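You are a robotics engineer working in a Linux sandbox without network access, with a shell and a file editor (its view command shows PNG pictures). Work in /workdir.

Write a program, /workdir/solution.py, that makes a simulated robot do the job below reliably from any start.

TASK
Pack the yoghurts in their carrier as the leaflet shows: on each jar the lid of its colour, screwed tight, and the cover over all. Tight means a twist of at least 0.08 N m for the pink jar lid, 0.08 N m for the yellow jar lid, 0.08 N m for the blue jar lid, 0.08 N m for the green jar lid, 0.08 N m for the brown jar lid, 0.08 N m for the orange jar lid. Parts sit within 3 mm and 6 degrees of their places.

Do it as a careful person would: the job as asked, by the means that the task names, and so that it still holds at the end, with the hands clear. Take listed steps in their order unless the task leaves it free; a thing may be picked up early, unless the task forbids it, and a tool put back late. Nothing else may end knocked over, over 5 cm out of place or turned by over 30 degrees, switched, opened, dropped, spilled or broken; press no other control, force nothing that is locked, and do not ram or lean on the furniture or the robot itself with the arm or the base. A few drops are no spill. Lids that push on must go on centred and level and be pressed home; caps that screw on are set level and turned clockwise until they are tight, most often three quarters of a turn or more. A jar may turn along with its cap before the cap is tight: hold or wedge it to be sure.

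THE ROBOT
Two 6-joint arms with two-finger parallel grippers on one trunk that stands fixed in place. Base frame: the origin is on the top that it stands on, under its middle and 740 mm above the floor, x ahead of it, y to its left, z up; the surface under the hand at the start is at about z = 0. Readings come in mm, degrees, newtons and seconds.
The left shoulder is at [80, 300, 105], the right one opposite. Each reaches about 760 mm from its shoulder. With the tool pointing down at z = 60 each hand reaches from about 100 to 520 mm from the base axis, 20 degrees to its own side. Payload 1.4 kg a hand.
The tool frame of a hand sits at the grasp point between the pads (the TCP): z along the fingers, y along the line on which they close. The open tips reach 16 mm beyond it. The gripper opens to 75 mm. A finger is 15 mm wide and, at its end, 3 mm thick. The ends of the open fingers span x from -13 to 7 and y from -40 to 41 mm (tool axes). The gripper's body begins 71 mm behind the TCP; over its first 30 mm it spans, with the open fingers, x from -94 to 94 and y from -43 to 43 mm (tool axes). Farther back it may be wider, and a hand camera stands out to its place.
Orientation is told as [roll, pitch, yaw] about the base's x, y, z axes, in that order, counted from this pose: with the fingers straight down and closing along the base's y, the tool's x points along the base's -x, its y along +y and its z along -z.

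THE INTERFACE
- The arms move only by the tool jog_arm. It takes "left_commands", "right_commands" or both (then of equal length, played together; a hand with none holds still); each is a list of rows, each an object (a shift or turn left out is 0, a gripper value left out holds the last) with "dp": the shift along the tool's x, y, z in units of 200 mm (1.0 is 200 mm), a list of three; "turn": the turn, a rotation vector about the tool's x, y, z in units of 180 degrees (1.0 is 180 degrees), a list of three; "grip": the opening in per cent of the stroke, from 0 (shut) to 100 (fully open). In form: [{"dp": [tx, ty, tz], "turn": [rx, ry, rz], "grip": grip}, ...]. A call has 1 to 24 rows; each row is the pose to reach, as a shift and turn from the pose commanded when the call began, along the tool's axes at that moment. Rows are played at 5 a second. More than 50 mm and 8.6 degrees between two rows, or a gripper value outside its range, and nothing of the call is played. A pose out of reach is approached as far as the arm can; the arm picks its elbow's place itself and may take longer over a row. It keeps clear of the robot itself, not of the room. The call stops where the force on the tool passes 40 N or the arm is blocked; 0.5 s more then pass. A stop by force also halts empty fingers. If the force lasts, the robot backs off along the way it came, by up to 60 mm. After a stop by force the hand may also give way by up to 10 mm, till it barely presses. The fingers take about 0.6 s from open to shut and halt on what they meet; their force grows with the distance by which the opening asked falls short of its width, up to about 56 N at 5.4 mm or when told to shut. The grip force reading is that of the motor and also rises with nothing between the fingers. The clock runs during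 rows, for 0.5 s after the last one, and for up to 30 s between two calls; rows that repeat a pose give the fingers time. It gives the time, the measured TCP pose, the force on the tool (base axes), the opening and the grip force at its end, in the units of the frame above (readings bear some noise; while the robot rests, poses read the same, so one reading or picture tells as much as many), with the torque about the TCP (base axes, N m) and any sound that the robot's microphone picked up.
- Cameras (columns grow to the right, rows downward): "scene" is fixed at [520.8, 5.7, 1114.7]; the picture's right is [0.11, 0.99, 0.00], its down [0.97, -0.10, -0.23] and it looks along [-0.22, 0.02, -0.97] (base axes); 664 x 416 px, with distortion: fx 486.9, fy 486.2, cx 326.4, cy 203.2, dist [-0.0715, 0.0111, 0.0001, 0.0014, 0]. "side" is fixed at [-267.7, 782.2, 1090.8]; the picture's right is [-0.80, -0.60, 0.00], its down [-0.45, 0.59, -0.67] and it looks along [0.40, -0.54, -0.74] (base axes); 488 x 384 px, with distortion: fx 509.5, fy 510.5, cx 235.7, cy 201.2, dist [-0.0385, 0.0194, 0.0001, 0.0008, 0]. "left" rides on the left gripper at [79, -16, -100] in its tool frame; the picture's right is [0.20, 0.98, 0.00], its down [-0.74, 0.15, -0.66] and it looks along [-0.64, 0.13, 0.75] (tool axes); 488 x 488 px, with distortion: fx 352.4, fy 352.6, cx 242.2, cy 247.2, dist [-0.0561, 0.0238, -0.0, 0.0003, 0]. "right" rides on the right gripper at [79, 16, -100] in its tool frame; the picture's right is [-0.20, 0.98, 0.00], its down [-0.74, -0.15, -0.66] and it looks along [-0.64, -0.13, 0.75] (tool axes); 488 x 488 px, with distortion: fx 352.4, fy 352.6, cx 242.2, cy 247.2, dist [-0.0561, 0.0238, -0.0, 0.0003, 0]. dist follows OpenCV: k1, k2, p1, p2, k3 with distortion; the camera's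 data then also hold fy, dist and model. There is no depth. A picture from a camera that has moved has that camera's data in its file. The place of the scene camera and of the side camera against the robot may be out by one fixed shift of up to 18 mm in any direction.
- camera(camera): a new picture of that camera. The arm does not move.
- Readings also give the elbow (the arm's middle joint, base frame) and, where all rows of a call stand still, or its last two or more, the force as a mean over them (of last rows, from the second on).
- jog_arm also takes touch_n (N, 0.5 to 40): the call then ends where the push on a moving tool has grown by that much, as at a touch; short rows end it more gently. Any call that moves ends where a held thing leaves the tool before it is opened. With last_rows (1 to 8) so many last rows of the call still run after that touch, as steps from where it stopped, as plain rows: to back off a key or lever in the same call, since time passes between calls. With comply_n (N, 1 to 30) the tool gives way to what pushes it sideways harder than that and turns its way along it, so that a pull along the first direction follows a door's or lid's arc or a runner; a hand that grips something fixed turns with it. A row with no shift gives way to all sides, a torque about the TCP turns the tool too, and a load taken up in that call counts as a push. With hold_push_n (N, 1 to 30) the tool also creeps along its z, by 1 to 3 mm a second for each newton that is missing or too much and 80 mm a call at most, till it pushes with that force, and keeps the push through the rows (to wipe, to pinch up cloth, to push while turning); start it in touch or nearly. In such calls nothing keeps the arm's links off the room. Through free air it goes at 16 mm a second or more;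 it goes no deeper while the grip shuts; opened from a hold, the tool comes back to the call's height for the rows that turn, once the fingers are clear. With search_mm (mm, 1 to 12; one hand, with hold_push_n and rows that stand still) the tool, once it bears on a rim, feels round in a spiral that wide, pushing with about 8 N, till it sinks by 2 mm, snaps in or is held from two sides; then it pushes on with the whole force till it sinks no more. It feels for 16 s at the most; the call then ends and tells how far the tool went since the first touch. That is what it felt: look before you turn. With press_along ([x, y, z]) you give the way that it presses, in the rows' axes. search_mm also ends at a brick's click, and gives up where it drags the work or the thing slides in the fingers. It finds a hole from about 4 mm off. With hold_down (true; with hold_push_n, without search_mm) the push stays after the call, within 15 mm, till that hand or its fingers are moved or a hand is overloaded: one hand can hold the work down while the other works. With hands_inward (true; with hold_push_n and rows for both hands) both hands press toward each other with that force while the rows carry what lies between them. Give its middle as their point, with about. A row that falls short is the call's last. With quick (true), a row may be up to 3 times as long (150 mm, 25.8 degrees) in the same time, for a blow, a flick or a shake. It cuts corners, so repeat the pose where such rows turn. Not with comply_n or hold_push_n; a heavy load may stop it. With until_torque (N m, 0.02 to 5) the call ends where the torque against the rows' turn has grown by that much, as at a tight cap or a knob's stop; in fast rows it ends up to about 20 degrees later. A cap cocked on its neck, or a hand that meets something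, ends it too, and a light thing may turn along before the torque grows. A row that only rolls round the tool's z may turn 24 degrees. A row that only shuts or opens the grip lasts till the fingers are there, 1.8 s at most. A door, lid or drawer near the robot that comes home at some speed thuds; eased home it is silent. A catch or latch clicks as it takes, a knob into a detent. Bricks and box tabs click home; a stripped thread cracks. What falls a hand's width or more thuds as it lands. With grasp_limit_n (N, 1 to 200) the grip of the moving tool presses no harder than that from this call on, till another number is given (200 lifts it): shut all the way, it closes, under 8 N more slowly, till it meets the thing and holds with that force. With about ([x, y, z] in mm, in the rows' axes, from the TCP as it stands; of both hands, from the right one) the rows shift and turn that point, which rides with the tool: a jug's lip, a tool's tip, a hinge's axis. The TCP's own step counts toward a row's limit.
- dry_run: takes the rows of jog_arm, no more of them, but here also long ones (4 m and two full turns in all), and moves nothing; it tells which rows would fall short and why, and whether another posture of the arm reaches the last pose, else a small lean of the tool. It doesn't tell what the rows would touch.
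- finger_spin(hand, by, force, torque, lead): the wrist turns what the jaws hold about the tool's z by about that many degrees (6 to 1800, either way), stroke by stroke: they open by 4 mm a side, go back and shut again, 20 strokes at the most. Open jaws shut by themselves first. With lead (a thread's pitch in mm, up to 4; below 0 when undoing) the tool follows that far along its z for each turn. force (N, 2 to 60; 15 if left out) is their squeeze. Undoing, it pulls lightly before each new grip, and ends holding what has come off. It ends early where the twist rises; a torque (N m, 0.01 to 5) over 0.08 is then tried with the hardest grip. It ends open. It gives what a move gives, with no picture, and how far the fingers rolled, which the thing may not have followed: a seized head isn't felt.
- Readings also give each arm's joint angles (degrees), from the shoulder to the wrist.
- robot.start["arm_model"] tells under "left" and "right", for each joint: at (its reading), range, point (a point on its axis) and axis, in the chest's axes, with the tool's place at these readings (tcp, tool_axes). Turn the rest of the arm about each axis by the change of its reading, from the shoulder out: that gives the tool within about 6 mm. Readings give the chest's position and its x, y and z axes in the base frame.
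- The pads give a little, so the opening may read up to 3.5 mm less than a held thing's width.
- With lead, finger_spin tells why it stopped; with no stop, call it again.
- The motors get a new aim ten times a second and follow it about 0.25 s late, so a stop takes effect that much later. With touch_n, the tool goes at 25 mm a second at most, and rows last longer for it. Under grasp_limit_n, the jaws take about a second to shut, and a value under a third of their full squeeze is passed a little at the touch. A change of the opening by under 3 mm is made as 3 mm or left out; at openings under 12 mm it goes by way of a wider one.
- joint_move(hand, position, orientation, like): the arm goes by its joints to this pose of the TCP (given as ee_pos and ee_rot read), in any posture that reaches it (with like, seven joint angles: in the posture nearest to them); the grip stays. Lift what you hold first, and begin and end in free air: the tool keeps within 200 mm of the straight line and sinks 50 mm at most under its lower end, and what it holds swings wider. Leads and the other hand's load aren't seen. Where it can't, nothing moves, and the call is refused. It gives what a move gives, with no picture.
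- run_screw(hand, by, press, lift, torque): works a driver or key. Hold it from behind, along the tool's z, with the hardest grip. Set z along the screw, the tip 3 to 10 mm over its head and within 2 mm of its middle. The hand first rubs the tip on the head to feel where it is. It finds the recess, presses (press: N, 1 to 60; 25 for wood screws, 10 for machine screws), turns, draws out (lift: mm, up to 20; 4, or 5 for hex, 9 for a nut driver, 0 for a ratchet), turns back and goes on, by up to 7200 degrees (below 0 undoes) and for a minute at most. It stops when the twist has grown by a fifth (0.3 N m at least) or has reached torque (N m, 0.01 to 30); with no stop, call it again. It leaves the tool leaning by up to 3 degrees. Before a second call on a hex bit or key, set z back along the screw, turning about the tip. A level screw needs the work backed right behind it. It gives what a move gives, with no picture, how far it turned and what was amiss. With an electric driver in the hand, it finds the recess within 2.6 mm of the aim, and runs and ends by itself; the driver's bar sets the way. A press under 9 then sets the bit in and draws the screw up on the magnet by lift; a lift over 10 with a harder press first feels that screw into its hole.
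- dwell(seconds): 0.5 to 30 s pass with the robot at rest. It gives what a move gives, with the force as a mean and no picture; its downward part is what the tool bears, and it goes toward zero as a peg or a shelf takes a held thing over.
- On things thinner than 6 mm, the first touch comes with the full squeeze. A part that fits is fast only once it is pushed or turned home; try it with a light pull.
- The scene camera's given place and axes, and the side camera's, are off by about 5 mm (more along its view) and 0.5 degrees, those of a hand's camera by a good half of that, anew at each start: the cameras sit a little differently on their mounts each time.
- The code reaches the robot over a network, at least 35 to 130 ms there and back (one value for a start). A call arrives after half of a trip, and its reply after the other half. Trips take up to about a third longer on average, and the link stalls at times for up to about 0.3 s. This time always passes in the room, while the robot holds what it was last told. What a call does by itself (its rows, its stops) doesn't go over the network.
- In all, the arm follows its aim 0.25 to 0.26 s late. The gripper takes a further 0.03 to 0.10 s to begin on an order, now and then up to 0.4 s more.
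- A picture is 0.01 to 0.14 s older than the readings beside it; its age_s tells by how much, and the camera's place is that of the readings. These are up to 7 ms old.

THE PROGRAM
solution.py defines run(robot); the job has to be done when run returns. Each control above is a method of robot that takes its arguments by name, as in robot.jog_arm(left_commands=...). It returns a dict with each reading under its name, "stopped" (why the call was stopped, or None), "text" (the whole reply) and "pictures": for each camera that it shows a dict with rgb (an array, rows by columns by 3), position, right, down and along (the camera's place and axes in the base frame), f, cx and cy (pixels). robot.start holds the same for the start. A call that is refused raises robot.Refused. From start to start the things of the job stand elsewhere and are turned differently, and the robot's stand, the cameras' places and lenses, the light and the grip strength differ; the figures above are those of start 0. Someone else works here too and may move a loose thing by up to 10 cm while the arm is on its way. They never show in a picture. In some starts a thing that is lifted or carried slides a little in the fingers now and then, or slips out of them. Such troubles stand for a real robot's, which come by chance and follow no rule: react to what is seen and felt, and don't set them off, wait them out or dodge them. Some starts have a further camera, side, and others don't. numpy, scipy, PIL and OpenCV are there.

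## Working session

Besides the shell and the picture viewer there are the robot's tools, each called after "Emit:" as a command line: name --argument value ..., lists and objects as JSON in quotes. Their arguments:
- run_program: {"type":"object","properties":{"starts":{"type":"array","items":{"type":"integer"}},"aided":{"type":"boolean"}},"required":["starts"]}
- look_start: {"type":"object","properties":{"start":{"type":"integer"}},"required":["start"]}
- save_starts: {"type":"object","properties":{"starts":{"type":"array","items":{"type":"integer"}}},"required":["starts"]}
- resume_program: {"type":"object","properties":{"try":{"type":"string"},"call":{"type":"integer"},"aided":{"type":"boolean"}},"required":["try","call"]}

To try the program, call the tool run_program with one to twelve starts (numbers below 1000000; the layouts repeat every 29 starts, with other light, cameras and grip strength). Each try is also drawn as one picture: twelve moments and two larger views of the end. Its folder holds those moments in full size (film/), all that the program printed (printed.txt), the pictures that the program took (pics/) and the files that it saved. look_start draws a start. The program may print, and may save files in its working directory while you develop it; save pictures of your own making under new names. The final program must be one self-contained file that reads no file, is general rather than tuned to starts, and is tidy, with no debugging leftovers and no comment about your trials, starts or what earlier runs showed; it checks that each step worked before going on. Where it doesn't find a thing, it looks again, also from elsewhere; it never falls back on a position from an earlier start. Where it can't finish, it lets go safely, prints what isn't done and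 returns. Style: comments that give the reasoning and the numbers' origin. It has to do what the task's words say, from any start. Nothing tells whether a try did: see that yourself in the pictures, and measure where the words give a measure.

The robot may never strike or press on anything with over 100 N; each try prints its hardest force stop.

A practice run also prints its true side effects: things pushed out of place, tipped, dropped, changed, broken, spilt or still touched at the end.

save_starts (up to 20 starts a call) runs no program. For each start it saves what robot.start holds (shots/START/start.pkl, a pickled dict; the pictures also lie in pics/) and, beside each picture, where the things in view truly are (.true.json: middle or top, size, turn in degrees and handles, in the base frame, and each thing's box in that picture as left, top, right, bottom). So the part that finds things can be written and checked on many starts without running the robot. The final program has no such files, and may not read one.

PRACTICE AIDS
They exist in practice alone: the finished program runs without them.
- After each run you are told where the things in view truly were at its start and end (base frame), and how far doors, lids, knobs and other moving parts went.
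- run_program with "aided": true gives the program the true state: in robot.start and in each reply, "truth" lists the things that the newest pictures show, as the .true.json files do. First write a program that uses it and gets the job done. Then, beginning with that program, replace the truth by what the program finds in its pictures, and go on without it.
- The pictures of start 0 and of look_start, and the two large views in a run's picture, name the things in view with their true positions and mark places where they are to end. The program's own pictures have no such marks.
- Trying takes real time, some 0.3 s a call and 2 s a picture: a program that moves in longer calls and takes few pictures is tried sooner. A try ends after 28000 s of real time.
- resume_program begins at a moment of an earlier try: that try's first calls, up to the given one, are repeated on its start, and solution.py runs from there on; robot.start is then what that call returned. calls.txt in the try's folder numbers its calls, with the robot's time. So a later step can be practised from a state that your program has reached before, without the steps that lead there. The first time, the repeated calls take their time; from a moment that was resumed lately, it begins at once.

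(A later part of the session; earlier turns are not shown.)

```bash
cd /workdir; sed -n 151,460p runs/013_start0/log.txt | cut -c1-190
```

```text
[620] look_at_work -> off seat [-1.4 -7.7 35.8] tilt 2.1 grip [ 0.1 -0.6 10.4] pitch -22 h 10 | true off seat [-1. -9. 37.] yaw -29.0 tilt 2
[622] look_at_work -> off seat [-2.5 -2.1 22.6] tilt 0.6 grip [ 0.2 -0.6 10.4] pitch -22 h 10 | true off seat [-2. -4. 23.] yaw -28.0 tilt 1
[627] look_at_work -> off seat [-0.3  1.2 22.3] tilt 1.5 grip [-0.7 -0.9 11.8] pitch -21 h 11 | true off seat [-1. -1. 23.] yaw -27.0 tilt 2
[632] look_at_work -> off seat [ 0.3  2.1 22.8] tilt 1.0 grip [-1.3 -0.8 12.6] pitch -20 h 11 | true off seat [ 0. -1. 24.] yaw -28.0 tilt 1
[637] look_at_work -> off seat [ 0.3  0.6 21.3] tilt 0.4 grip [-1.7 -0.8 13.2] pitch -20 h 12 | true off seat [ 0. -3. 23.] yaw -27.0 tilt 1
[638]    height 1.42
[639]    turned 112.12 None -0.18 [0.02, 0.0, 0.04] [2.9, -1.9, 0.3]
[644] the carrier is not where it was
[655] find ['pink lid']
[660] locate -> 2 views pink lid [401. 100.  27.] tilt 12 err [-1. -4.  1.] truetilt 0
[664] locate -> 2 views pink lid [401. 101.  26.] tilt 1 err [-1. -3.  0.] truetilt 0
[664] there is no way to take the pink lid
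[668] locate -> 2 views pink lid [403. 100.  28.] tilt 14 err [ 1. -4.  2.] truetilt 0
[668] there is no way to take the pink lid
[672] locate -> 2 views pink lid [402. 101.  29.] tilt 11 err [-0. -3.  3.] truetilt 0
[672] there is no way to take the pink lid
[676] locate -> 2 views pink lid [402. 101.  28.] tilt 11 err [ 0. -3.  2.] truetilt 0
[676] there is no way to take the pink lid
[680] locate -> 2 views pink lid [402. 100.  28.] tilt 13 err [ 0. -4.  2.] truetilt 0
[680] there is no way to take the pink lid
[684] locate -> 2 views pink lid [401. 101.  26.] tilt 1 err [-1. -3. -0.] truetilt 0
[684] there is no way to take the pink lid
[688] locate -> 2 views pink lid [403. 101.  27.] tilt 11 err [ 1. -3.  1.] truetilt 0
[688] there is no way to take the pink lid
[692] locate -> 2 views pink lid [403. 101.  28.] tilt 12 err [ 1. -3.  2.] truetilt 0
[692] there is no way to take the pink lid
[696] locate -> 2 views pink lid [402. 101.  27.] tilt 13 err [-0. -3.  1.] truetilt 0
[696] there is no way to take the pink lid
[700] locate -> 2 views pink lid [403. 101.  28.] tilt 12 err [ 1. -3.  2.] truetilt 0
[700] there is no way to take the pink lid
[704] locate -> 2 views pink lid [402. 101.  28.] tilt 10 err [ 0. -3.  2.] truetilt 0
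[704] there is no way to take the pink lid
[708] locate -> 2 views pink lid [402. 101.  27.] tilt 5 err [-0. -3.  1.] truetilt 0
[708] there is no way to take the pink lid
[712] locate -> 2 views pink lid [401. 101.  26.] tilt 2 err [-1. -3. -0.] truetilt 0
[712] there is no way to take the pink lid
[712] pack -> False true off seat [ -2.   0. -62.] yaw 42.0 tilt 0
[712] pack ==== yellow lid real 1972 cpu 182 mem 864
[715] locate -> 1 views yellow lid [ 203. -354.   20.] tilt 1 err [-6. -3. -0.] truetilt 0
[715] take right pitch -30 h 12
[726] take -> w 47.9 pitch -32 h 11 grip [ 0.5 -0.4 13. ] yellow lid [ 198. -333.   64.] tilt 3 err [-4. -4. -2.] truetilt 1
[729] the carrier is not where it was
[737] the carrier is not where it was
[743] the carrier is not where it was
[746] set_down [ 490. -180.   20.] tilt 0
[758] locate -> 1 views yellow lid [ 491. -184.   18.] tilt 0 err [-4. -4. -2.] truetilt 0
[758] take right pitch -30 h 12
[768] take -> w 47.6 pitch -31 h 11 grip [ 0.2 -0.2 13.2] yellow lid [ 475. -187.   59.] tilt 2 err [-1. -2. -5.] truetilt 0
[770] the carrier is not where it was
[776] the carrier is not where it was
[782] the carrier is not where it was
[785] set_down [ 440. -255.   20.] tilt 0
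[796] locate -> 1 views yellow lid [ 437. -256.   18.] tilt 1 err [-6. -1. -2.] truetilt 0
[796] take right pitch -30 h 12
[806] take -> w 47.2 pitch -32 h 12 grip [ 1.4 -0.2 13.5] yellow lid [ 418. -256.   59.] tilt 3 err [-2. -1. -5.] truetilt 1
[808] the carrier is not where it was
[814] the carrier is not where it was
[820] the carrier is not where it was
[823] set_down [140. -55.   8.] tilt 0
[834] locate -> 1 views yellow lid [143. -60.  12.] tilt 1 err [-4. -8.  4.] truetilt 0
[834] take left pitch -20 h 12
[836] the yellow lid is not where it was
[842] locate -> 2 views yellow lid [144. -56.  12.] tilt 1 err [-3. -4.  4.] truetilt 0
[847] locate -> 2 views yellow lid [145. -60.  11.] tilt 1 err [-2. -8.  3.] truetilt 0
[847] take left pitch -20 h 12
[857] take -> w 47.6 pitch -21 h 10 grip [-1.2 -0.3 11.1] yellow lid [154. -48.  60.] tilt 1 err [-1. -7.  5.] truetilt 1
[860] look_at_work -> off seat [-2.7 -8.3 34.6] tilt 1.5 grip [-1.2 -0.7 10.5] pitch -20 h 9 | true off seat [-3. -9. 36.] yaw -10.0 tilt 3
[862] look_at_work -> off seat [ 0.3 -2.3 23.1] tilt 0.6 grip [-0.8 -0.6  9.9] pitch -21 h 9 | true off seat [ 0. -3. 23.] yaw -9.0 tilt 1
[867] look_at_work -> off seat [-1.2  0.4 17.9] tilt 0.1 grip [-0.7 -0.6  9.8] pitch -21 h 9 | true off seat [-1. -1. 19.] yaw -9.0 tilt 1
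[872] look_at_work -> off seat [ 0.9 -0.9 22.7] tilt 0.3 grip [-0.7 -0.7  9.8] pitch -21 h 9 | true off seat [ 0. -2. 22.] yaw -9.0 tilt 1
[877] look_at_work -> off seat [ 0.6 -1.  20.4] tilt 0.2 grip [-0.8 -0.7 10. ] pitch -21 h 9 | true off seat [ 0. -3. 21.] yaw -9.0 tilt 1
[882]    height 5.74
[883]    turned 112.09 None 3.41 [0.02, 0.06, 0.09] [-5.4, 3.1, -1.2]
[888]    lid on jar [-0.3  0.   2.9  0.6 -0.7 -0. ] 0.79
[892]    height 1.27
[893]    turned 112.05 None 0.10 [0.0, 0.0, 0.05] [-5.7, 4.3, -1.2]
[898]    lid on jar [ 0.7  0.4  2.2  0.7 -0.3 -0. ] 0.85
[902]    height -0.56
[903]    turned 126.84 None -2.35 [0.03, 0.04, 0.09] [-4.7, 2.8, 0.0]
[908]    lid on jar [ 0.2 -0.1  1.3  0.3 -0.6  0. ] 0.84
[912]    height -0.67
[913]    turned 102.84 stopped in row 15 (left hand): the torque grew by the amount asked; the commanded pose is now the measured one -1.69 [-0.02, 0.09, 0.01] [2.3, -1.8, 1.4]
[919]    lid on jar [-0.4 -0.  -0.6  0.4 -0.6  0. ] 0.84
[924]    height -0.41
[925]    turned 1.14 stopped in row 2 (left hand): the torque grew by the amount asked; the commanded pose is now the measured one -0.31 [-0.01, -0.02, -0.01] [-2.4, 2.0, -0.3]
[928] pack -> True true off seat [-1.  0.  0.] yaw -10.0 tilt 0
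[928] pack ==== blue lid real 2833 cpu 224 mem 864
[932] locate -> 1 views blue lid [ 200. -220.   14.] tilt 1 err [-3. -1. -6.] truetilt 0
[932] take right pitch -40 h 11
[933] !! right hand out of reach, approached as far as the arm can: row 20 (row 20: the arm would meet the robot's body; short by 12.0 mm and 2.0 degrees)
[933] the right arm was stopped: a row fell short
[937] locate -> 1 views blue lid [ 199. -219.   17.] tilt 0 err [-4.  0. -3.] truetilt 0
[937] take right pitch -30 h 12
[948] take -> w 47.6 pitch -31 h 10 grip [ 1.7 -0.6 10.7] blue lid [ 199. -241.   64.] tilt 2 err [-3. -1. -2.] truetilt 1
[950] the carrier is not where it was
[956] the carrier is not where it was
[962] the carrier is not where it was
[965] set_down [ 365. -280.   20.] tilt 0
[976] locate -> 1 views blue lid [ 364. -278.   18.] tilt 1 err [-4. -1. -2.] truetilt 0
[976] take right pitch -30 h 12
[987] take -> w 47.6 pitch -32 h 12 grip [ 0.9 -0.4 13.8] blue lid [ 349. -267.   60.] tilt 3 err [-2. -3. -4.] truetilt 1
[990] the carrier is not where it was
[996] the carrier is not where it was
[1002] the carrier is not where it was
[1005] set_down [115.  70.   8.] tilt 0
[1018] locate -> 1 views blue lid [116.  75.   9.] tilt 0 err [-5.  1.  1.] truetilt 0
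[1018] take right pitch -30 h 12
[1029] take -> w 47.6 pitch -31 h 10 grip [ 0.  -0.6 11.6] blue lid [132.  65.  55.] tilt 1 err [-6. -3.  3.] truetilt 0
[1031] the carrier is not where it was
[1037] the carrier is not where it was
[1043] the carrier is not where it was
[1046] set_down [ 415. -255.   20.] tilt 0
[1056] locate -> 1 views blue lid [ 415. -257.   18.] tilt 1 err [-4. -2. -2.] truetilt 0
[1056] take right pitch -30 h 12
[1067] take -> w 47.6 pitch -31 h 11 grip [ 0.6 -0.3 12.1] blue lid [ 399. -268.   60.] tilt 2 err [-1. -1. -4.] truetilt 1
[1069] the carrier is not where it was
[1075] the carrier is not where it was
[1081] the carrier is not where it was
[1081] pack -> False true off seat [ 5.  1. 38.] yaw -6.0 tilt 1
[1081] pack ==== green lid real 3399 cpu 251 mem 864
[1088] locate -> 2 views green lid [ 557. -281.   19.] tilt 23 err [ 4. -2.  3.] truetilt 22
[1088] take right pitch -40 h 11
[1090] !! heard: thud
[1091] the green lid is not where it was
[1097] find ['blue lid']
[1153] locate -> 2 views blue lid [ 273. -296.   19.] tilt 1 err [-4. -1. -1.] truetilt 180
[1157] locate -> 2 views green lid [ 551. -280.   10.] tilt 24 err [-2. -1. -6.] truetilt 22
[1159] locate -> 1 views green lid [ 552. -281.    9.] tilt 24 err [-1. -2. -7.] truetilt 22
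[1159] take right pitch -40 h 11
[1170] take -> w 47.2 pitch -40 h 12 grip [ 2.3  0.  13.4] green lid [ 537. -283.   54.] tilt 24 err [ -3.  -2. -10.] truetilt 22
[1172] the carrier is not where it was
[1178] look_at_work -> off seat [11.1  2.9 29.3] tilt 5.4 grip [10.3  0.7 15.5] pitch -34 h 19 | true off seat [ 7.  4. 42.] yaw -15.0 tilt 1
[1180] the carrier is not where it was
[1187] the carrier is not where it was
[1190] set_down [165. 120.   8.] tilt 0
[1202] locate -> 1 views green lid [165. 120.  10.] tilt 1 err [-3. -7.  2.] truetilt 0
[1202] take left pitch -10 h 11
[1214] take -> w 47.6 pitch -12 h 10 grip [-0.3 -0.4 10. ] green lid [163. 126.  64.] tilt 3 err [-0. -6.  4.] truetilt 0
[1216] look_at_work -> off seat [-4.5 -3.1 32.9] tilt 2.1 grip [-0.7 -0.8 11. ] pitch -11 h 11 | true off seat [-5. -6. 34.] yaw -29.0 tilt 3
[1218] look_at_work -> off seat [-1.4 -2.2 22.5] tilt 0.8 grip [-0.3 -0.6 10.3] pitch -12 h 10 | true off seat [-2. -4. 23.] yaw -29.0 tilt 1
[1223] look_at_work -> off seat [ 0.9  2.6 20.9] tilt 0.7 grip [-0.3 -0.7 10.3] pitch -12 h 10 | true off seat [-1.  0. 22.] yaw -29.0 tilt 2
[1228] look_at_work -> off seat [-0.9 -0.2 21.9] tilt 1.1 grip [-0.6 -0.6 11. ] pitch -10 h 11 | true off seat [-2. -3. 23.] yaw -29.0 tilt 1
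[1233] look_at_work -> off seat [-0.3  0.5 22.7] tilt 0.9 grip [-0.8 -0.8 11. ] pitch -11 h 11 | true off seat [-1. -2. 24.] yaw -29.0 tilt 1
[1234]    height 4.52
[1235]    turned 134.04 None 2.60 [-0.03, -0.02, 0.08] [-4.6, 2.9, 0.0]
[1240]    lid on jar [ 0.3  0.1  2.8  0.1 -1.1 -0. ] 0.77
[1244]    height 2.53
[1245]    turned 134.49 None 1.08 [0.02, 0.14, 0.1] [-0.4, 0.5, 2.1]
[1250]    lid on jar [ 0.7  0.1  1.9  0.1 -0.8  0. ] 0.82
[1254]    height 0.89
[1255]    turned 141.78 None 0.35 [0.07, 0.09, 0.05] [2.1, -2.9, 4.4]
[1260]    lid on jar [-0.2  0.1  0.7  0.1 -1.6  0. ] 0.82
[1264]    height -0.84
[1265]    turned 45.58 stopped in row 7 (left hand): the torque grew by the amount asked; the commanded pose is now the measured one -1.32 [0.0, -0.01, -0.05] [-0.2, -0.2, 0.0]
[1271]    lid on jar [ 1.6  0.5 -1.1  0.9 -1.5  0. ] 0.78
[1275]    height -1.99
[1276]    turned 2.84 stopped in row 3 (left hand): the torque grew by the amount asked; the commanded pose is now the measured one -1.53 [-0.06, -0.01, -0.06] [0.8, 0.7, 0.1]
[1279] pack -> True true off seat [-1.  0.  0.] yaw -29.0 tilt 0
[1279] pack ==== brown lid real 3942 cpu 288 mem 864
[1283] locate -> 1 views brown lid [ 386. -138.   18.] tilt 1 err [-6. -1. -2.] truetilt 0
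[1283] take right pitch -20 h 12
[1294] take -> w 47.2 pitch -18 h 12 grip [-0.8 -0.6 13. ] brown lid [ 383. -148.   62.] tilt 2 err [-2. -0. -5.] truetilt 0
[1296] look_at_work -> off seat [ 7.5 -1.5 38.6] tilt 0.6 grip [-0.8 -0.6 13. ] pitch -18 h 12 | true off seat [ 9. -1. 42.] yaw 10.0 tilt 2
[1298] look_at_work -> off seat [ 1.5  1.6 24.8] tilt 0.3 grip [-0.8 -0.6 13. ] pitch -18 h 12 | true off seat [ 3.  2. 28.] yaw 10.0 tilt 2
[1303] look_at_work -> off seat [-1.1  0.5 21.8] tilt 0.2 grip [-0.8 -0.6 13. ] pitch -18 h 12 | true off seat [ 1.  1. 25.] yaw 11.0 tilt 2
[1308] look_at_work -> off seat [-0.3  0.3 22.3] tilt 0.1 grip [-0.8 -0.6 13. ] pitch -18 h 12 | true off seat [ 1.  1. 25.] yaw 10.0 tilt 2
[1309]    height 2.64
[1310]    turned 104.97 None 1.09 [0.0, -0.05, 0.08] [-3.9, -6.5, -1.9]
[1315] the carrier is not where it was
[1322] locate -> 2 views brown lid [323.  23.  94.] tilt 1 err [ 1. -3.  2.] truetilt 0
[1322] take left pitch -20 h 12
[1332] take -> w 47.2 pitch -18 h 10 grip [-2.9 -0.4 11.2] brown lid [318.  37. 137.] tilt 2 err [ 2. -3.  2.] truetilt 1
[1334] look_at_work -> off seat [-8.9 -3.7 32.8] tilt 1.0 grip [-2.6 -0.6 10.6] pitch -20 h 9 | true off seat [-11.  -6.  34.] yaw -13.0 tilt 0
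[1336] look_at_work -> off seat [-8.6 -3.1 32.2] tilt 1.2 grip [-2.3 -0.4 10.1] pitch -20 h 9 | true off seat [-10.  -5.  34.] yaw -13.0 tilt 1
[1341] look_at_work -> off seat [ 1.4 -1.1 22.6] tilt 1.7 grip [-3.1 -0.7  8.5] pitch -19 h 7 | true off seat [ 1. -4. 25.] yaw -12.0 tilt 3
[1346] look_at_work -> off seat [ 1.3 -0.4 22.6] tilt 0.8 grip [-2.9 -0.9  8.2] pitch -18 h 7 | true off seat [-0. -3. 24.] yaw -12.0 tilt 2
[1351] look_at_work -> off seat [ 0.5  0.1 21.7] tilt 0.6 grip [-2.9 -0.3  8.8] pitch -18 h 7 | true off seat [-1. -2. 23.] yaw -12.0 tilt 1
[1352]    height 2.51
[1353]    turned 119.81 None 1.71 [-0.01, 0.01, 0.07] [-4.3, 2.6, -3.0]
[1358]    lid on jar [ 1.3  0.2  2.1 -0.3 -0.4  0. ] 0.75
[1362]    height 1.56
[1363]    turned 126.96 None 0.27 [0.1, 0.05, 0.06] [-2.4, 2.0, 1.2]
[1368]    lid on jar [ 1.2  0.5  0.4 -0.6 -0.4  0. ] 0.66
[1372]    height -1.74
[1373]    turned 95.49 stopped in row 14 (left hand): the torque grew by the amount asked; the commanded pose is now the measured one -2.63 [0.01, 0.06, 0.01] [1.3, -0.3, 0.2]
[1379]    lid on jar [ 1.1  0.4 -1.7  2.3  1.4  0. ] 0.67
[1384]    height 0.11
[1385]    turned 4.34 stopped in row 3 (left hand): the torque grew by the amount asked; the commanded pose is now the measured one 0.16 [-0.07, 0.03, -0.04] [-0.7, 0.8, 0.3]
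[1388] pack -> True true off seat [-1.  0.  0.] yaw 10.0 tilt 0
[1388] pack ==== orange lid real 4269 cpu 306 mem 864
[1392] locate -> 1 views orange lid [222. -66.  19.] tilt 0 err [-4.  0. -1.] truetilt 0
[1392] take right pitch -20 h 12
[1402] take -> w 47.9 pitch -23 h 11 grip [ 0.  -0.5 12.1] orange lid [210. -76.  66.] tilt 3 err [-2. -1. -2.] truetilt 1
[1404] the carrier is not where it was
[1410] the carrier is not where it was
[1416] the carrier is not where it was
[1419] set_down [ 240. -180.   20.] tilt 0
[1429] locate -> 1 views orange lid [ 242. -181.   19.] tilt 0 err [-3. -2. -1.] truetilt 0
[1429] take right pitch -20 h 12
[1439] take -> w 47.2 pitch -18 h 12 grip [ 2.1  0.  12.4] orange lid [ 245. -191.   66.] tilt 3 err [-5. -1. -4.] truetilt 0
[1441] the carrier is not where it was
[1447] the carrier is not where it was
[1453] the carrier is not where it was
[1456] set_down [ 440. -230.   20.] tilt 0
[1468] locate -> 1 views orange lid [ 436. -231.   19.] tilt 1 err [-6. -4. -1.] truetilt 0
[1468] take right pitch -20 h 12
[1480] take -> w 47.9 pitch -22 h 10 grip [-0.1 -0.5 11.2] orange lid [ 427. -220.   63.] tilt 4 err [-3. -2. -4.] truetilt 1
[1483] the carrier is not where it was
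[1489] the carrier is not where it was
[1495] the carrier is not where it was
[1498] set_down [ 490. -180.   20.] tilt 0
[1510] locate -> 1 views orange lid [ 489. -181.   18.] tilt 0 err [-4. -3. -2.] truetilt 0
[1510] take right pitch -20 h 12
[1522] take -> w 47.2 pitch -21 h 11 grip [-0.3 -0.2 12.2] orange lid [ 480. -188.   61.] tilt 2 err [-3. -1. -4.] truetilt 1
[1524] look_at_work -> off seat [ 2.1  1.6 33.9] tilt 0.9 grip [-0.1 -0.1 11.8] pitch -20 h 11 | true off seat [ 2.  4. 34.] yaw -14.0 tilt 0
[1526] look_at_work -> off seat [ 0.1  0.7 20.8] tilt 0.6 grip [-0.4 -0.  12.2] pitch -20 h 11 | true off seat [ 1.  2. 23.] yaw -13.0 tilt 1
[1527]    height 3.67
[1528]    turned 156.75 None 1.71 [-0.08, 0.06, 0.05] [-0.8, -3.2, 1.9]
[1533]    lid on jar [-0.5  0.3  2.4  0.5 -0.4  0. ] 0.78
[1537]    height 1.95
[1538]    turned 134.39 None 0.30 [-0.04, 0.02, 0.09] [1.7, 1.1, 3.5]
[1543]    lid on jar [-0.5  0.   0.9  1.2 -0.5  0. ] 0.83
[1547]    height -1.18
[1548]    turned 141.90 None -2.36 [0.03, 0.05, 0.09] [-3.3, -3.5, -0.6]
[1553]    lid on jar [-0.4 -0.  -0.5  1.2 -0.5 -0. ] 0.81
[1557]    height -1.29
[1558]    turned 21.70 stopped in row 4 (right hand): the torque grew by the amount asked; the commanded pose is now the measured one -1.12 [-0.04, 0.0, -0.05] [0.3, 0.2, -0.2]
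[1564]    lid on jar [-0.5 -0.3 -0.3  0.9 -0.7  0. ] 0.78
[1567]    height -1.16
[1568]    turned 3.77 stopped in row 3 (right hand): the torque grew by the amount asked; the commanded pose is now the measured one -1.00 [-0.03, -0.06, -0.1] [-2.9, -1.0, 0.6]
[1571] pack -> True true off seat [ 1. -0.  0.] yaw -12.0 tilt 0
[1573] END real 4721 cpu 330
```

```bash
cd /workdir; cat src/10_geometry.py src/20_room.py src/30_arm.py
```

```text
import itertools

import cv2
import numpy as np
from scipy.optimize import least_squares
from scipy.spatial.transform import Rotation


# ---------------------------------------------------------------- geometry
# Lengths are mm and angles degrees throughout. A pose is a 4 x 4 matrix; most helpers also take stacks of them.

def rot(axis, degrees):
    angle = np.radians(np.asarray(degrees, float))
    i, j = (axis + 1) % 3, (axis + 2) % 3
    R = np.zeros(angle.shape + (3, 3))
    R[..., axis, axis] = 1
    R[..., i, i] = R[..., j, j] = np.cos(angle)
    R[..., j, i] = np.sin(angle)
    R[..., i, j] = -np.sin(angle)
    return R


def pose(R=np.eye(3), p=(0, 0, 0)):
    R, p = np.asarray(R, float), np.asarray(p, float)
    M = np.zeros(np.broadcast_shapes(R.shape[:-2], p.shape[:-1]) + (4, 4))
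    M[..., :3, :3], M[..., :3, 3], M[..., 3, 3] = R, p, 1
    return M


def shift(x=0, y=0, z=0):
    return pose(p=np.stack(np.broadcast_arrays(x, y, z), -1))


def turn(axis, degrees):
    return pose(rot(axis, degrees))


def inv(M):
    R = np.swapaxes(M[..., :3, :3], -1, -2)
    return pose(R, -(R @ M[..., :3, 3:])[..., 0])


def carry(M, points):
    """The points (n x 3) as the pose, or each of a stack of poses, places them."""
    return points @ np.swapaxes(M[..., :3, :3], -1, -2) + M[..., None, :3, 3]


def twist(x):
    """The pose of a shift x[:3] and a rotation vector x[3:]."""
    return pose(Rotation.from_rotvec(np.array(x[3:6]), degrees=True).as_matrix(), x[:3])


def untwist(M):
    return np.r_[M[:3, 3], Rotation.from_matrix(M[:3, :3]).as_rotvec(degrees=True)]


def norm(v):
    return np.linalg.norm(v, axis=-1)


def unit(v):
    return v / np.maximum(norm(v)[..., None], 1e-9)


def angle_between(a, b):
    return np.degrees(np.arccos(np.clip((unit(a) * unit(b)).sum(-1), -1, 1)))


def tilt(M):
    return np.degrees(np.arccos(np.clip(M[..., 2, 2], -1, 1)))


def heading(M):
    return np.degrees(np.arctan2(M[..., 1, 0] - M[..., 0, 1], M[..., 0, 0] + M[..., 1, 1]))


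def wrap(degrees, period):
    return (degrees + period / 2) % period - period / 2


def combinations(*values):
    """One flat array for each list of values, together running through all their combinations."""
    return [a.ravel() for a in np.meshgrid(*values, indexing='ij')]


# ---------------------------------------------------------------- the arms' kinematics
# Link lengths and ranges are those of robot.start["arm_model"]. The six joints are: base yaw, shoulder, elbow,
# wrist pitch, wrist yaw and roll.

DOWN = np.diag([-1., 1., -1.])                  # the tool's axes at roll = pitch = yaw = 0
UPPER_ARM, FOREARM, FOREARM_BEND, WRIST = 264., 252.25, 13.76, 74.
WRIST_TO_TCP = np.array([44., 0., 166.3])
JOINT_MIN = np.array([-148., -88., 2., -88., -88., -118.])
JOINT_MAX = np.array([148., 118., 175., 88., 88., 118.])


def skeleton(base, q):
    """The tool's pose, the shoulder, elbow and two wrist points, and the wrist's forward axis."""
    q = np.asarray(q, float)
    yaw = rot(2, q[..., 0])
    shoulder = base + 20 * yaw[..., 0]
    elbow = shoulder + UPPER_ARM * (yaw @ rot(1, q[..., 1]))[..., 2]
    wrist = elbow + FOREARM * (yaw @ rot(1, q[..., 1] + q[..., 2] - FOREARM_BEND))[..., 2]
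    pitched = yaw @ rot(1, q[..., 1] + q[..., 2] + q[..., 3] - 180)
    hub = wrist - WRIST * pitched[..., 2]
    R = pitched @ rot(0, q[..., 4]) @ rot(2, q[..., 5]) @ DOWN
    return pose(R, hub + R @ WRIST_TO_TCP), shoulder, elbow, wrist, hub, pitched[..., 0]


def forward(base, q):
    return skeleton(base, q)[0]


def inverse(base, M):
    """The joint angles, elbow up, for a tool pose; NaN where it is too far. Ranges are not checked."""
    hub = M[..., :3, 3] - M[..., :3, :3] @ WRIST_TO_TCP - base
    yaw = np.degrees(np.arctan2(hub[..., 1], hub[..., 0]))
    N = rot(2, -yaw) @ M[..., :3, :3] @ DOWN
    pitch = np.arctan2(N[..., 0, 2], N[..., 2, 2])
    lean = np.degrees(-np.arcsin(np.clip(N[..., 1, 2], -1, 1)))
    roll = np.degrees(np.arctan2(N[..., 1, 0], N[..., 1, 1]))
    out = np.hypot(hub[..., 0], hub[..., 1]) - 20 + WRIST * np.sin(pitch)
    up = hub[..., 2] + WRIST * np.cos(pitch)
    cosine = (out ** 2 + up ** 2 - UPPER_ARM ** 2 - FOREARM ** 2) / (2 * UPPER_ARM * FOREARM)
    bend = np.arccos(np.where(abs(cosine) <= 1, cosine, np.nan))
    shoulder = np.degrees(np.arctan2(out, up) - np.arctan2(FOREARM * np.sin(bend), UPPER_ARM + FOREARM * np.cos(bend)))
    elbow = np.degrees(bend) + FOREARM_BEND
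    return np.stack([yaw, shoulder, elbow, np.degrees(pitch) + 180 - shoulder - elbow, lean, roll], -1)


# ---------------------------------------------------------------- shapes and clearances

class Prism:
    """A box whose upright edges are rounded: jars, lids, carrier, cover and arm links all have this form."""

    def __init__(self, at, half, radius=0.):
        self.at, self.half, self.radius = at, np.asarray(half, float), radius

    def distance(self, points):
        local = abs((points - self.at[:3, 3]) @ self.at[:3, :3]) - self.half
        x, y, z = local[..., 0] + self.radius, local[..., 1] + self.radius, local[..., 2]
        across = np.hypot(np.maximum(x, 0), np.maximum(y, 0)) + np.minimum(np.maximum(x, y), 0) - self.radius
        return np.hypot(np.maximum(across, 0), np.maximum(z, 0)) + np.minimum(np.maximum(across, z), 0)

    def bounds(self):
        reach = abs(self.at[:3, :3]) @ (self.half - [self.radius, self.radius, 0])
        reach += self.radius * np.hypot(self.at[:3, 0], self.at[:3, 1])
        return self.at[:3, 3] - reach, self.at[:3, 3] + reach


def block(low, high):
    low, high = np.asarray(low, float), np.asarray(high, float)
    return Prism(pose(p=(low + high) / 2), (high - low) / 2)


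def rod(a, b, radius):
    z = unit(b - a)
    x = unit(np.cross(z, np.eye(3)[np.argmin(abs(z))]))
    return Prism(pose(np.c_[x, np.cross(z, x), z], (a + b) / 2), (radius, radius, norm(b - a) / 2 + radius), radius)


AMPLE = 30.                                     # a gap wider than this is of no further interest


def gaps(balls, prisms):
    """The gap between each ball (x, y, z, radius) and the nearest prism."""
    flat = balls.reshape(-1, 4)
    x, y, z, radius = np.ascontiguousarray(flat.T)
    reach, gap = radius + AMPLE, np.full(len(flat), AMPLE)
    under = z - reach
    for prism in prisms:
        low, high = prism.bounds()
        near = np.flatnonzero(under < high[2])
        for values, axis in (y, 1), (x, 0), (z, 2):
            v, r = values[near], reach[near]
            near = near[(v + r > low[axis]) & (v - r < high[axis])]
        gap[near] = np.minimum(gap[near], prism.distance(flat[near, :3]) - radius[near])
    return gap.reshape(balls.shape[:-1])


# A finger's cross sections in the tool frame, measured in hand-camera pictures: z, least x, thickness. The other
# edge runs straight at x = 7.
FINGER = np.array([[16, -4, 2.5], [14, -5, 3], [0, -18, 8], [-22, -36, 14.5], [-42, -55, 19.5], [-58, -88, 26]])
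FINGER_EDGE = 7.
FULL_OPENING = 75.


def hand_balls(side, opening):
    """Balls that cover the hand, in the tool frame. The first ten are the finger tips."""
    balls = []
    for z, count in (14, 2), (6, 3), (-5, 3), (-19, 3), (-35, 4), (-53, 4):
        least, thickness = (np.interp(-z, -FINGER[:, 0], FINGER[:, k]) for k in (1, 2))
        r = max(thickness / 2, 2)
        balls += [(x, sign * (opening / 2 + r), z, r)
                  for x in np.linspace(least + r, FINGER_EDGE - r, count) for sign in (-1, 1)]
    balls += [(x, y, -83, 16) for x in (-81, -56, -31, -5) for y in (-30, 0, 30)]         # the fingers' rail
    balls += [(-44, 0, z, 34) for z in (-115, -150, -185)]                                # gripper and roll motors
    balls += [(95, -18 * side, -113, 20), (60, -12 * side, -122, 14), (20, -6 * side, -122, 14)]    # camera, stalk
    return np.array(balls, float)


TIPS = slice(0, 10)


def place_balls(M, balls):
    centres = carry(M, balls[:, :3])
    return np.concatenate([centres, np.broadcast_to(balls[:, 3:], centres.shape[:-1] + (1,))], -1)


def link_balls(base, q):
    """Balls that cover the arm from the elbow to the wrist motors, with some millimetres to spare."""
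    _, _, elbow, wrist, hub, ahead = skeleton(base, q)
    centres = [hub + 45 * ahead, hub + 80 * ahead] + [elbow + t * (wrist - elbow) for t in (0, .25, .5, .75, 1)]
    centres, radii = np.stack(centres, -2), np.c_[[36., 36, 68, 54, 48, 48, 48]]
    return np.concatenate([centres, np.broadcast_to(radii, centres.shape[:-1] + (1,))], -1)


# The things of the job, as measured in pictures. Each pose lies in the middle of the thing's bounding box, with z up
# when it stands upright.
JAR_HALF = np.array([25., 25., 37.5])
LID_RADIUS, LID_HALF = 24., 8.
CARRIER_HALF = np.array([118., 82., 18.])
COVER_HALF = np.array([116., 80., 44.])
BOARD_HALF = np.array([170., 400., 6.])
COVER_BODY, COVER_BAR = Prism(shift(z=-11), (115.8, 79.8, 33)), Prism(shift(z=34), (29.6, 8.2, 10))
SHAPES = {'jar': [Prism(shift(z=-7.5), (25, 25, 30), 8), Prism(shift(z=29), (21, 21, 8.5), 21)],
          'lid': [Prism(pose(), (LID_RADIUS, LID_RADIUS, LID_HALF), LID_RADIUS)],
          'carrier': [Prism(pose(), CARRIER_HALF)], 'cover': [COVER_BODY, COVER_BAR]}
PERIODS = {'jar': 90, 'lid': 15, 'carrier': 180, 'cover': 180}      # turns after which each is alike; any, for a lid


def ball_grid(radius, *values):
    centres = np.array(combinations(*values), float).T
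    return np.c_[centres, np.full(len(centres), radius)]


BALLS = {'jar': ball_grid(16, (-12, 12), (-12, 12), (-24, 0, 22)), 'lid': ball_grid(10, (-12, 0, 12), (-12, 0, 12), [0]),
         'cover': np.r_[ball_grid(12, np.linspace(-106, 106, 9), (-70, 70), [-34]),
                        ball_grid(12, (-106, 106), (-42, -14, 14, 42), [-34]),
                        ball_grid(12, (-106, 0, 106), (-70, 0, 70), [12])]}


class Thing:
    def __init__(self, kind, colour=None):
        self.kind, self.colour = kind, colour
        self.name = f'{colour} {kind}' if colour else kind
        self.at = None                          # its pose, while that is known and no hand holds it
        self.seat = None                        # its pose in the carrier's frame, once it is packed
        self.doubted, self.doubts = False, 0

    def prisms(self, at=None, less=0.):
        at = self.at if at is None else at
        return [Prism(at @ part.at, part.half - less, max(part.radius - less, 0)) for part in SHAPES[self.kind]]

    def alike(self, at, before):
        """Of the poses in which the thing looks as at the first, the one turned most like the second."""
        angle = heading(inv(at) @ before)
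        return at @ turn(2, angle if self.kind == 'lid' else angle - wrap(angle, PERIODS[self.kind]))


class Room:
    """What the arms must keep clear of."""

    def __init__(self):
        self.things, self.arms = [], []
        self.board = None
        self.wall = shift(y=-450)               # until they are seen, these are taken to be nearer than ever
        self.leaflets = [shift(540, y) for y in (-230, 230)]

    def floors(self):
        if self.board is None:
            return [block((-500, -900, -300), (1200, 900, 2 * BOARD_HALF[2]))]
        return [block((-500, -900, -300), (1200, 900, 0)), Prism(self.board, BOARD_HALF)]

    def floor_under(self, places):
        """The floor's height under each place, and how far it is from there to the board's rim."""
        inside = (BOARD_HALF[:2] - abs(carry(inv(self.board), places)[:, :2])).min(1)
        return 2 * BOARD_HALF[2] * (inside > 0), abs(inside)

    def fixtures(self):
        """The wall on the right, the leaflets that lean back by 30 degrees, the shelf over them, and on the left
        the space over the neighbouring table and chair."""
        leaflets = [Prism(foot @ turn(1, 30) @ shift(100, 0, 150), (100, 260, 250)) for foot in self.leaflets]
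        return leaflets + [Prism(self.wall @ shift(0, -300, 500), (900, 300, 900)),
                           block((min(foot[0, 3] for foot in self.leaflets) - 10, -900, 375), (1200, 900, 450)),
                           block((-900, 600, 0), (60, 1500, 1500)), block((60, 740, 0), (1200, 1500, 1500))]

    def on_table(self, places):
        """Which places lie over the table and far enough from the wall and the leaflets to be a thing's middle."""
        free = gaps(np.c_[places, places[:, 2] / 5], self.fixtures()) > 6
        return free & (places[:, 0] > -60) & (places[:, 1] < 520)

    def obstacles(self, arm, ignore=(), now=False):
        """The camera mast on the base's axis, the things, and the other arm as it is now or when it has made way."""
        prisms = [Prism(shift(0, 0, 30), (50, 50, 30), 50), block((-300, -35, 0), (35, 35, 1500))]
        prisms += [p for thing in self.things if thing.at is not None and thing not in ignore for p in thing.prisms()]
        return prisms + [p for other in self.arms if other is not arm
                         for p in other.prisms(other.q if now else other.q_idle)]

    def clearance(self, arm, q, opening, load=None, ignore=(), grasping=False, now=False):
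        """The narrowest gap round the arm and its load at each row of joint angles; negative if out of range.

        When grasping, the tips have to come close to the floor, and may even brush it."""
        q = np.asarray(q, float)
        flat = q.reshape(-1, 6)
        result = np.full(len(flat), -AMPLE)
        hand = hand_balls(arm.side, opening)
        balls = hand if load is None else np.r_[hand, load]
        obstacles, allowed = self.fixtures() + self.obstacles(arm, ignore, now), np.flatnonzero(arm.slack(flat) > 0)
        for part in np.array_split(allowed, 1 + len(allowed) // 4000) if len(allowed) else ():
            tool, shoulder, elbow = skeleton(arm.base, flat[part])[:3]
            placed = place_balls(tool, balls)
            floor = gaps(placed, self.floors())
            if grasping:
                floor[:, TIPS] = 2.5 * (floor[:, TIPS] + 3.2)
            upper = unit(elbow - shoulder)[:, None]
            offset = placed[..., :3] - shoulder[:, None]
            along = np.clip((offset * upper).sum(-1, keepdims=True), 0, UPPER_ARM)
            own = norm(offset - along * upper) - placed[..., 3] - 42
            gap = np.minimum(np.minimum(floor, own), gaps(placed, obstacles + arm.pedestal())).min(1)
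            result[part] = np.minimum(gap, gaps(link_balls(arm.base, flat[part]), obstacles + self.floors()).min(1))
        return result.reshape(q.shape[:-1])


def crowding(gap, wanted):
    """A cost that grows as a gap gets narrower than wanted."""
    return np.maximum(1 - gap / wanted, 0) ** 2


SAFE_HEIGHT = 104.                              # just over whatever may stand on the board unseen


def altitude(arm, q, load=None):
    """The height of the lowest part of the hand and its load."""
    balls = hand_balls(arm.side, FULL_OPENING)
    balls = balls if load is None else np.r_[balls, load]
    return (arm.forward(q)[..., 2, :] @ np.c_[balls[:, :3], np.ones(len(balls))].T - balls[:, 3]).min(-1)


def raised(q, degrees):
    """Leaning the upper arm back lifts the hand and tips it outward."""
    return q + np.outer(degrees, [0, -1, 0, .5, 0, 0])


def route(room, arm, goal, opening):
    """Corners of a path in joint space from where the arm is to the goal, or None.

    The arm sags and swings by up to a centimetre, so the path keeps that far from everything, except near an end
    that is itself closer."""
    start, load = arm.clamp(arm.q), arm.load()
    ends = room.clearance(arm, np.array([start, goal]), opening, load, now=True)

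    def costs(paths):
        lengths = norm(np.diff(paths, axis=1) * [8, 7, 6, 4, 3, 2])          # about the mm that each degree sweeps
        steps = np.linspace(0, 1, int(np.clip(lengths.max() / 22, 4, 36)))
        q = (paths[:, :-1, None] + steps[:, None] * np.diff(paths, axis=1)[:, :, None]).reshape(len(paths), -1, 6)
        gone = ((np.cumsum(lengths, 1) - lengths)[..., None] + steps * lengths[..., None]).reshape(len(paths), -1)
        total = lengths.sum(1)
        needed = np.minimum(12, np.minimum(ends[0] - 3 + .1 * gone, ends[1] - 3 + .1 * (total[:, None] - gone)))
        gap = room.clearance(arm, q, opening, load, now=True)
        risk = 3 * crowding(gap, 25) + np.clip((SAFE_HEIGHT + 10 - altitude(arm, q, load)) / 8, 0, 5)
        cost = total + (risk * np.repeat(lengths, len(steps), 1)).sum(1) / len(steps)
        return np.where((gap >= needed).all(1), cost, np.inf)

    first, second = combinations([0, 5, 10, 17, 26], [0, 5, 10, 17, 26])
    corners = np.stack([raised(start, first), raised(goal, second)], 1)
    random = np.random.default_rng(0)
    for spread in 0, 1, 1, 2, 2, 3, 3:
        if spread:
            mix = random.uniform(0, .5, (60, 2, 1)) ** 2
            corners = np.stack([start, goal]) + mix * np.stack([goal - start, start - goal])
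            corners += spread * random.normal([0, -8, -2, 4, 0, 0], [5, 6, 8, 8, 8, 12], (60, 2, 6))
        paths = np.concatenate([np.tile(start, (len(corners), 1, 1)), arm.clamp(corners),
                                np.tile(goal, (len(corners), 1, 1))], 1)
        cost = costs(paths)
        if np.isfinite(cost.min()):
            return paths[np.argmin(cost)]
    return None


# ---------------------------------------------------------------- driving an arm

PARKED = np.array([0., -55., 118., 75., 0., 0.])                # folded back over the arm's own base


class Trouble(Exception):
    """A step did not go as planned."""


class Link:
    """The robot and its latest readings."""

    def __init__(self, robot):
        self.robot, self.readings = robot, dict(robot.start)

    def call(self, control, **arguments):
        try:
            reply = getattr(self.robot, control)(**arguments)
        except self.robot.Refused as refusal:
            raise Trouble(f'{control} was refused: {refusal}')
        self.readings.update(reply)
        return reply


class Arm:
    """One arm. Its true joint angles q are the read ones plus offsets, and its true base lies a little off the told
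    one. Both are found by looking at the carrier."""

    def __init__(self, link, name):
        self.link, self.name, self.side = link, name, 1 if name == 'left' else -1
        self.base = self.told_base = np.array([60., 300. * self.side, 105.])
        self.offsets = np.zeros(6)
        self.mount = np.zeros(6)                # how the camera truly sits, against its told place in the tool frame
        self.white = np.zeros(3)                # the log of the colour in which that camera shows white
        self.aim = self.read_pose()             # the pose commanded last; rows count from it
        self.aim_known = False
        self.first_q = self.q
        self.held, self.grip = None, None       # the thing in the hand, and its pose in the tool frame

    def reading(self, key):
        return self.link.readings[f'{self.name}_{key}']

    def read_pose(self):
        return pose(Rotation.from_euler('xyz', self.reading('ee_rot'), degrees=True).as_matrix() @ DOWN,
                    self.reading('ee_pos'))

    @property
    def q(self):
        return inverse(self.told_base, self.read_pose()) + self.offsets

    @property
    def tool(self):
        return self.forward(self.q)

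    @property
    def width(self):
        return self.reading('gripper_width')

    def forward(self, q):
        return forward(self.base, q)

    def solve(self, M):
        return inverse(self.base, M)

    def limits(self):
        """The ranges, less two degrees, as both the readings and the true angles have to keep to them."""
        low, high = JOINT_MIN + np.maximum(self.offsets, 0) + 2, JOINT_MAX + np.minimum(self.offsets, 0) - 2
        low[2] = FOREARM_BEND + 16              # a nearly straight elbow could tip over
        return low, high

    def clamp(self, q):
        low, high = self.limits()
        return np.clip(q, low + .1, high - .1)

    def slack(self, q):
        """Degrees left to the nearest end of a range; negative where there is no solution."""
        low, high = self.limits()
        return np.nan_to_num(np.minimum(q - low, high - q).min(-1), nan=-1)

    def pedestal(self):
        x, y, _ = self.base
        return [Prism(shift(x, y, 82), (48, 48, 82), 48), block((x - 38, y - 102, 0), (x + 38, y + 102, 12))]

    def load(self):
        """Balls round what the hand holds, in the tool frame."""
        return place_balls(self.grip, BALLS[self.held.kind]) if self.held else None

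    @property
    def q_idle(self):
        """Where the arm is while the other one works. With the cover it stays, to be looked at."""
        return self.q if self.held and self.held.kind == 'cover' else PARKED

    def trunk(self, q):
        _, shoulder, elbow, wrist, _, _ = skeleton(self.base, q)
        return self.pedestal() + [rod(shoulder, elbow, 45), rod(elbow, wrist, 45)]

    def prisms(self, q):
        tool, _, _, _, hub, ahead = skeleton(self.base, q)
        hand = [rod(hub, hub + 75 * ahead, 38), Prism(tool @ shift(5, 0, -105), (105, 60, 125), 30)]
        return self.trunk(q) + hand + (self.held.prisms(tool @ self.grip) if self.held else [])

    def play(self, q, opening=None, **options):
        """Plays rows given as true joint angles, and tells why they were stopped, if they were."""
        targets = forward(self.told_base, np.reshape(q, (-1, 6)) - self.offsets)
        for part in np.array_split(np.arange(len(targets)), -(-len(targets) // 24)):
            rows = []
            for k in part:
                step = untwist(inv(self.aim) @ targets[k])
                rows.append({'dp': (step[:3] / 200).tolist(), 'turn': (step[3:] / 180).tolist()})
                if opening is not None:
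                    rows[-1]['grip'] = 100 * opening / FULL_OPENING
            reply = self.link.call('jog_arm', **{f'{self.name}_commands': rows}, **options)
            self.aim = targets[part[-1]]
            stopped = reply['stopped'] or ('a row fell short' if 'out of reach' in reply['text'] else None)
            if stopped:
                self.aim, self.aim_known = self.read_pose(), False
                return stopped
        return None

    @property
    def q_aim(self):
        return inverse(self.told_base, self.aim) + self.offsets

    def rows_along(self, corners, step):
        """Rows along a path in joint space, within a row's limits, starting and ending gently."""
        fine = np.concatenate([np.linspace(a, b, 40) for a, b in zip(corners[:-1], corners[1:])])
        tools = self.forward(fine)
        moves = inv(tools[:-1]) @ tools[1:]
        turns = np.degrees(np.arccos(np.clip((np.trace(moves, axis1=1, axis2=2) - 2) / 2, -1, 1)))
        gone = np.r_[0, np.cumsum(np.maximum(norm(moves[:, :3, 3]) / step, turns / 7.5) + 1e-9)]
        count = int(np.ceil(gone[-1]))
        shares = np.cumsum([.5] + [1] * (count - 1) + [.5])
        return np.stack([np.interp(shares / shares[-1] * gone[-1], gone, joint) for joint in fine.T], 1)

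    def follow_rows(self, q, opening=None):
        stopped = self.play(q, opening)
        if stopped:
            raise Trouble(f'the {self.name} arm was stopped: {stopped}')

    def follow(self, corners, step=40., opening=None):
        self.follow_rows(self.rows_along([self.q_aim, *corners], step), opening)

    def straight(self, M, step=15.):
        """Moves the aim along a straight line to a pose."""
        start = self.forward(self.q_aim)
        way = untwist(inv(start) @ M)
        q = self.solve(np.array([start @ twist(way * t) for t in np.linspace(0, 1, 7)[1:]]))
        if np.isnan(q).any():
            raise Trouble(f'a straight move is out of the {self.name} arm\'s reach')
        self.follow(self.clamp(q), step)

    def nudge(self, x=0, y=0, z=0, step=15.):
        self.straight(shift(x, y, z) @ self.forward(self.q_aim), step)

    def aim_for(self, M):
        """The joint angles to aim at for the tool to get to a pose, given how far the soft arm is off its aim."""
        q = self.solve(M)
        if np.isnan(q).any():
            raise Trouble(f'a pose is out of the {self.name} arm\'s reach')
        return self.clamp(q + self.q_aim - self.q)

    def miss(self, M):
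        return norm(self.tool[:3, 3] - M[:3, 3])

    def steer(self, M, tolerance=2.):
        """Takes the tool straight to a pose. Friction leaves it up to 5 mm off; more means that it met something."""
        for _ in range(3):
            self.straight(self.forward(self.aim_for(M)))
            if self.miss(M) > 9:
                raise Trouble(f'the {self.name} hand met something on its way')
            if self.miss(M) < tolerance:
                return

    def settle(self, M):
        """Takes the tool to a pose close by within a millimetre. The joints stick within half a degree of their
        aim, so they are rocked by a little more than that, and then ever less."""
        rocking = np.outer(np.repeat([.85, -.72, .6, -.5, .4, -.3, 0], 2), [.7, 1, 1, 1, 1, 1])
        self.steer(M, 9)
        for _ in range(3):
            self.follow_rows(self.aim_for(M) + rocking)
            if self.miss(M) < .7:
                return

    def set_opening(self, opening, **options):
        stopped = self.link.call('jog_arm', **{f'{self.name}_commands': [{'grip': 100 * opening / FULL_OPENING}] * 2},
                                 **options)['stopped']
        if stopped:
            self.aim, self.aim_known = self.read_pose(), False

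    def find_aim(self):
        """Rows count from the commanded pose, which no reading tells after a stop. In free air a move by the
        joints, which takes an absolute pose, makes it known again."""
        if not self.aim_known:
            here = self.read_pose()
            angles = Rotation.from_matrix(here[:3, :3] @ DOWN).as_euler('xyz', degrees=True)
            try:
                self.link.call('joint_move', hand=self.name, position=here[:3, 3].tolist(), orientation=angles.tolist())
            except Trouble:
                return
            self.aim, self.aim_known = here, True
```

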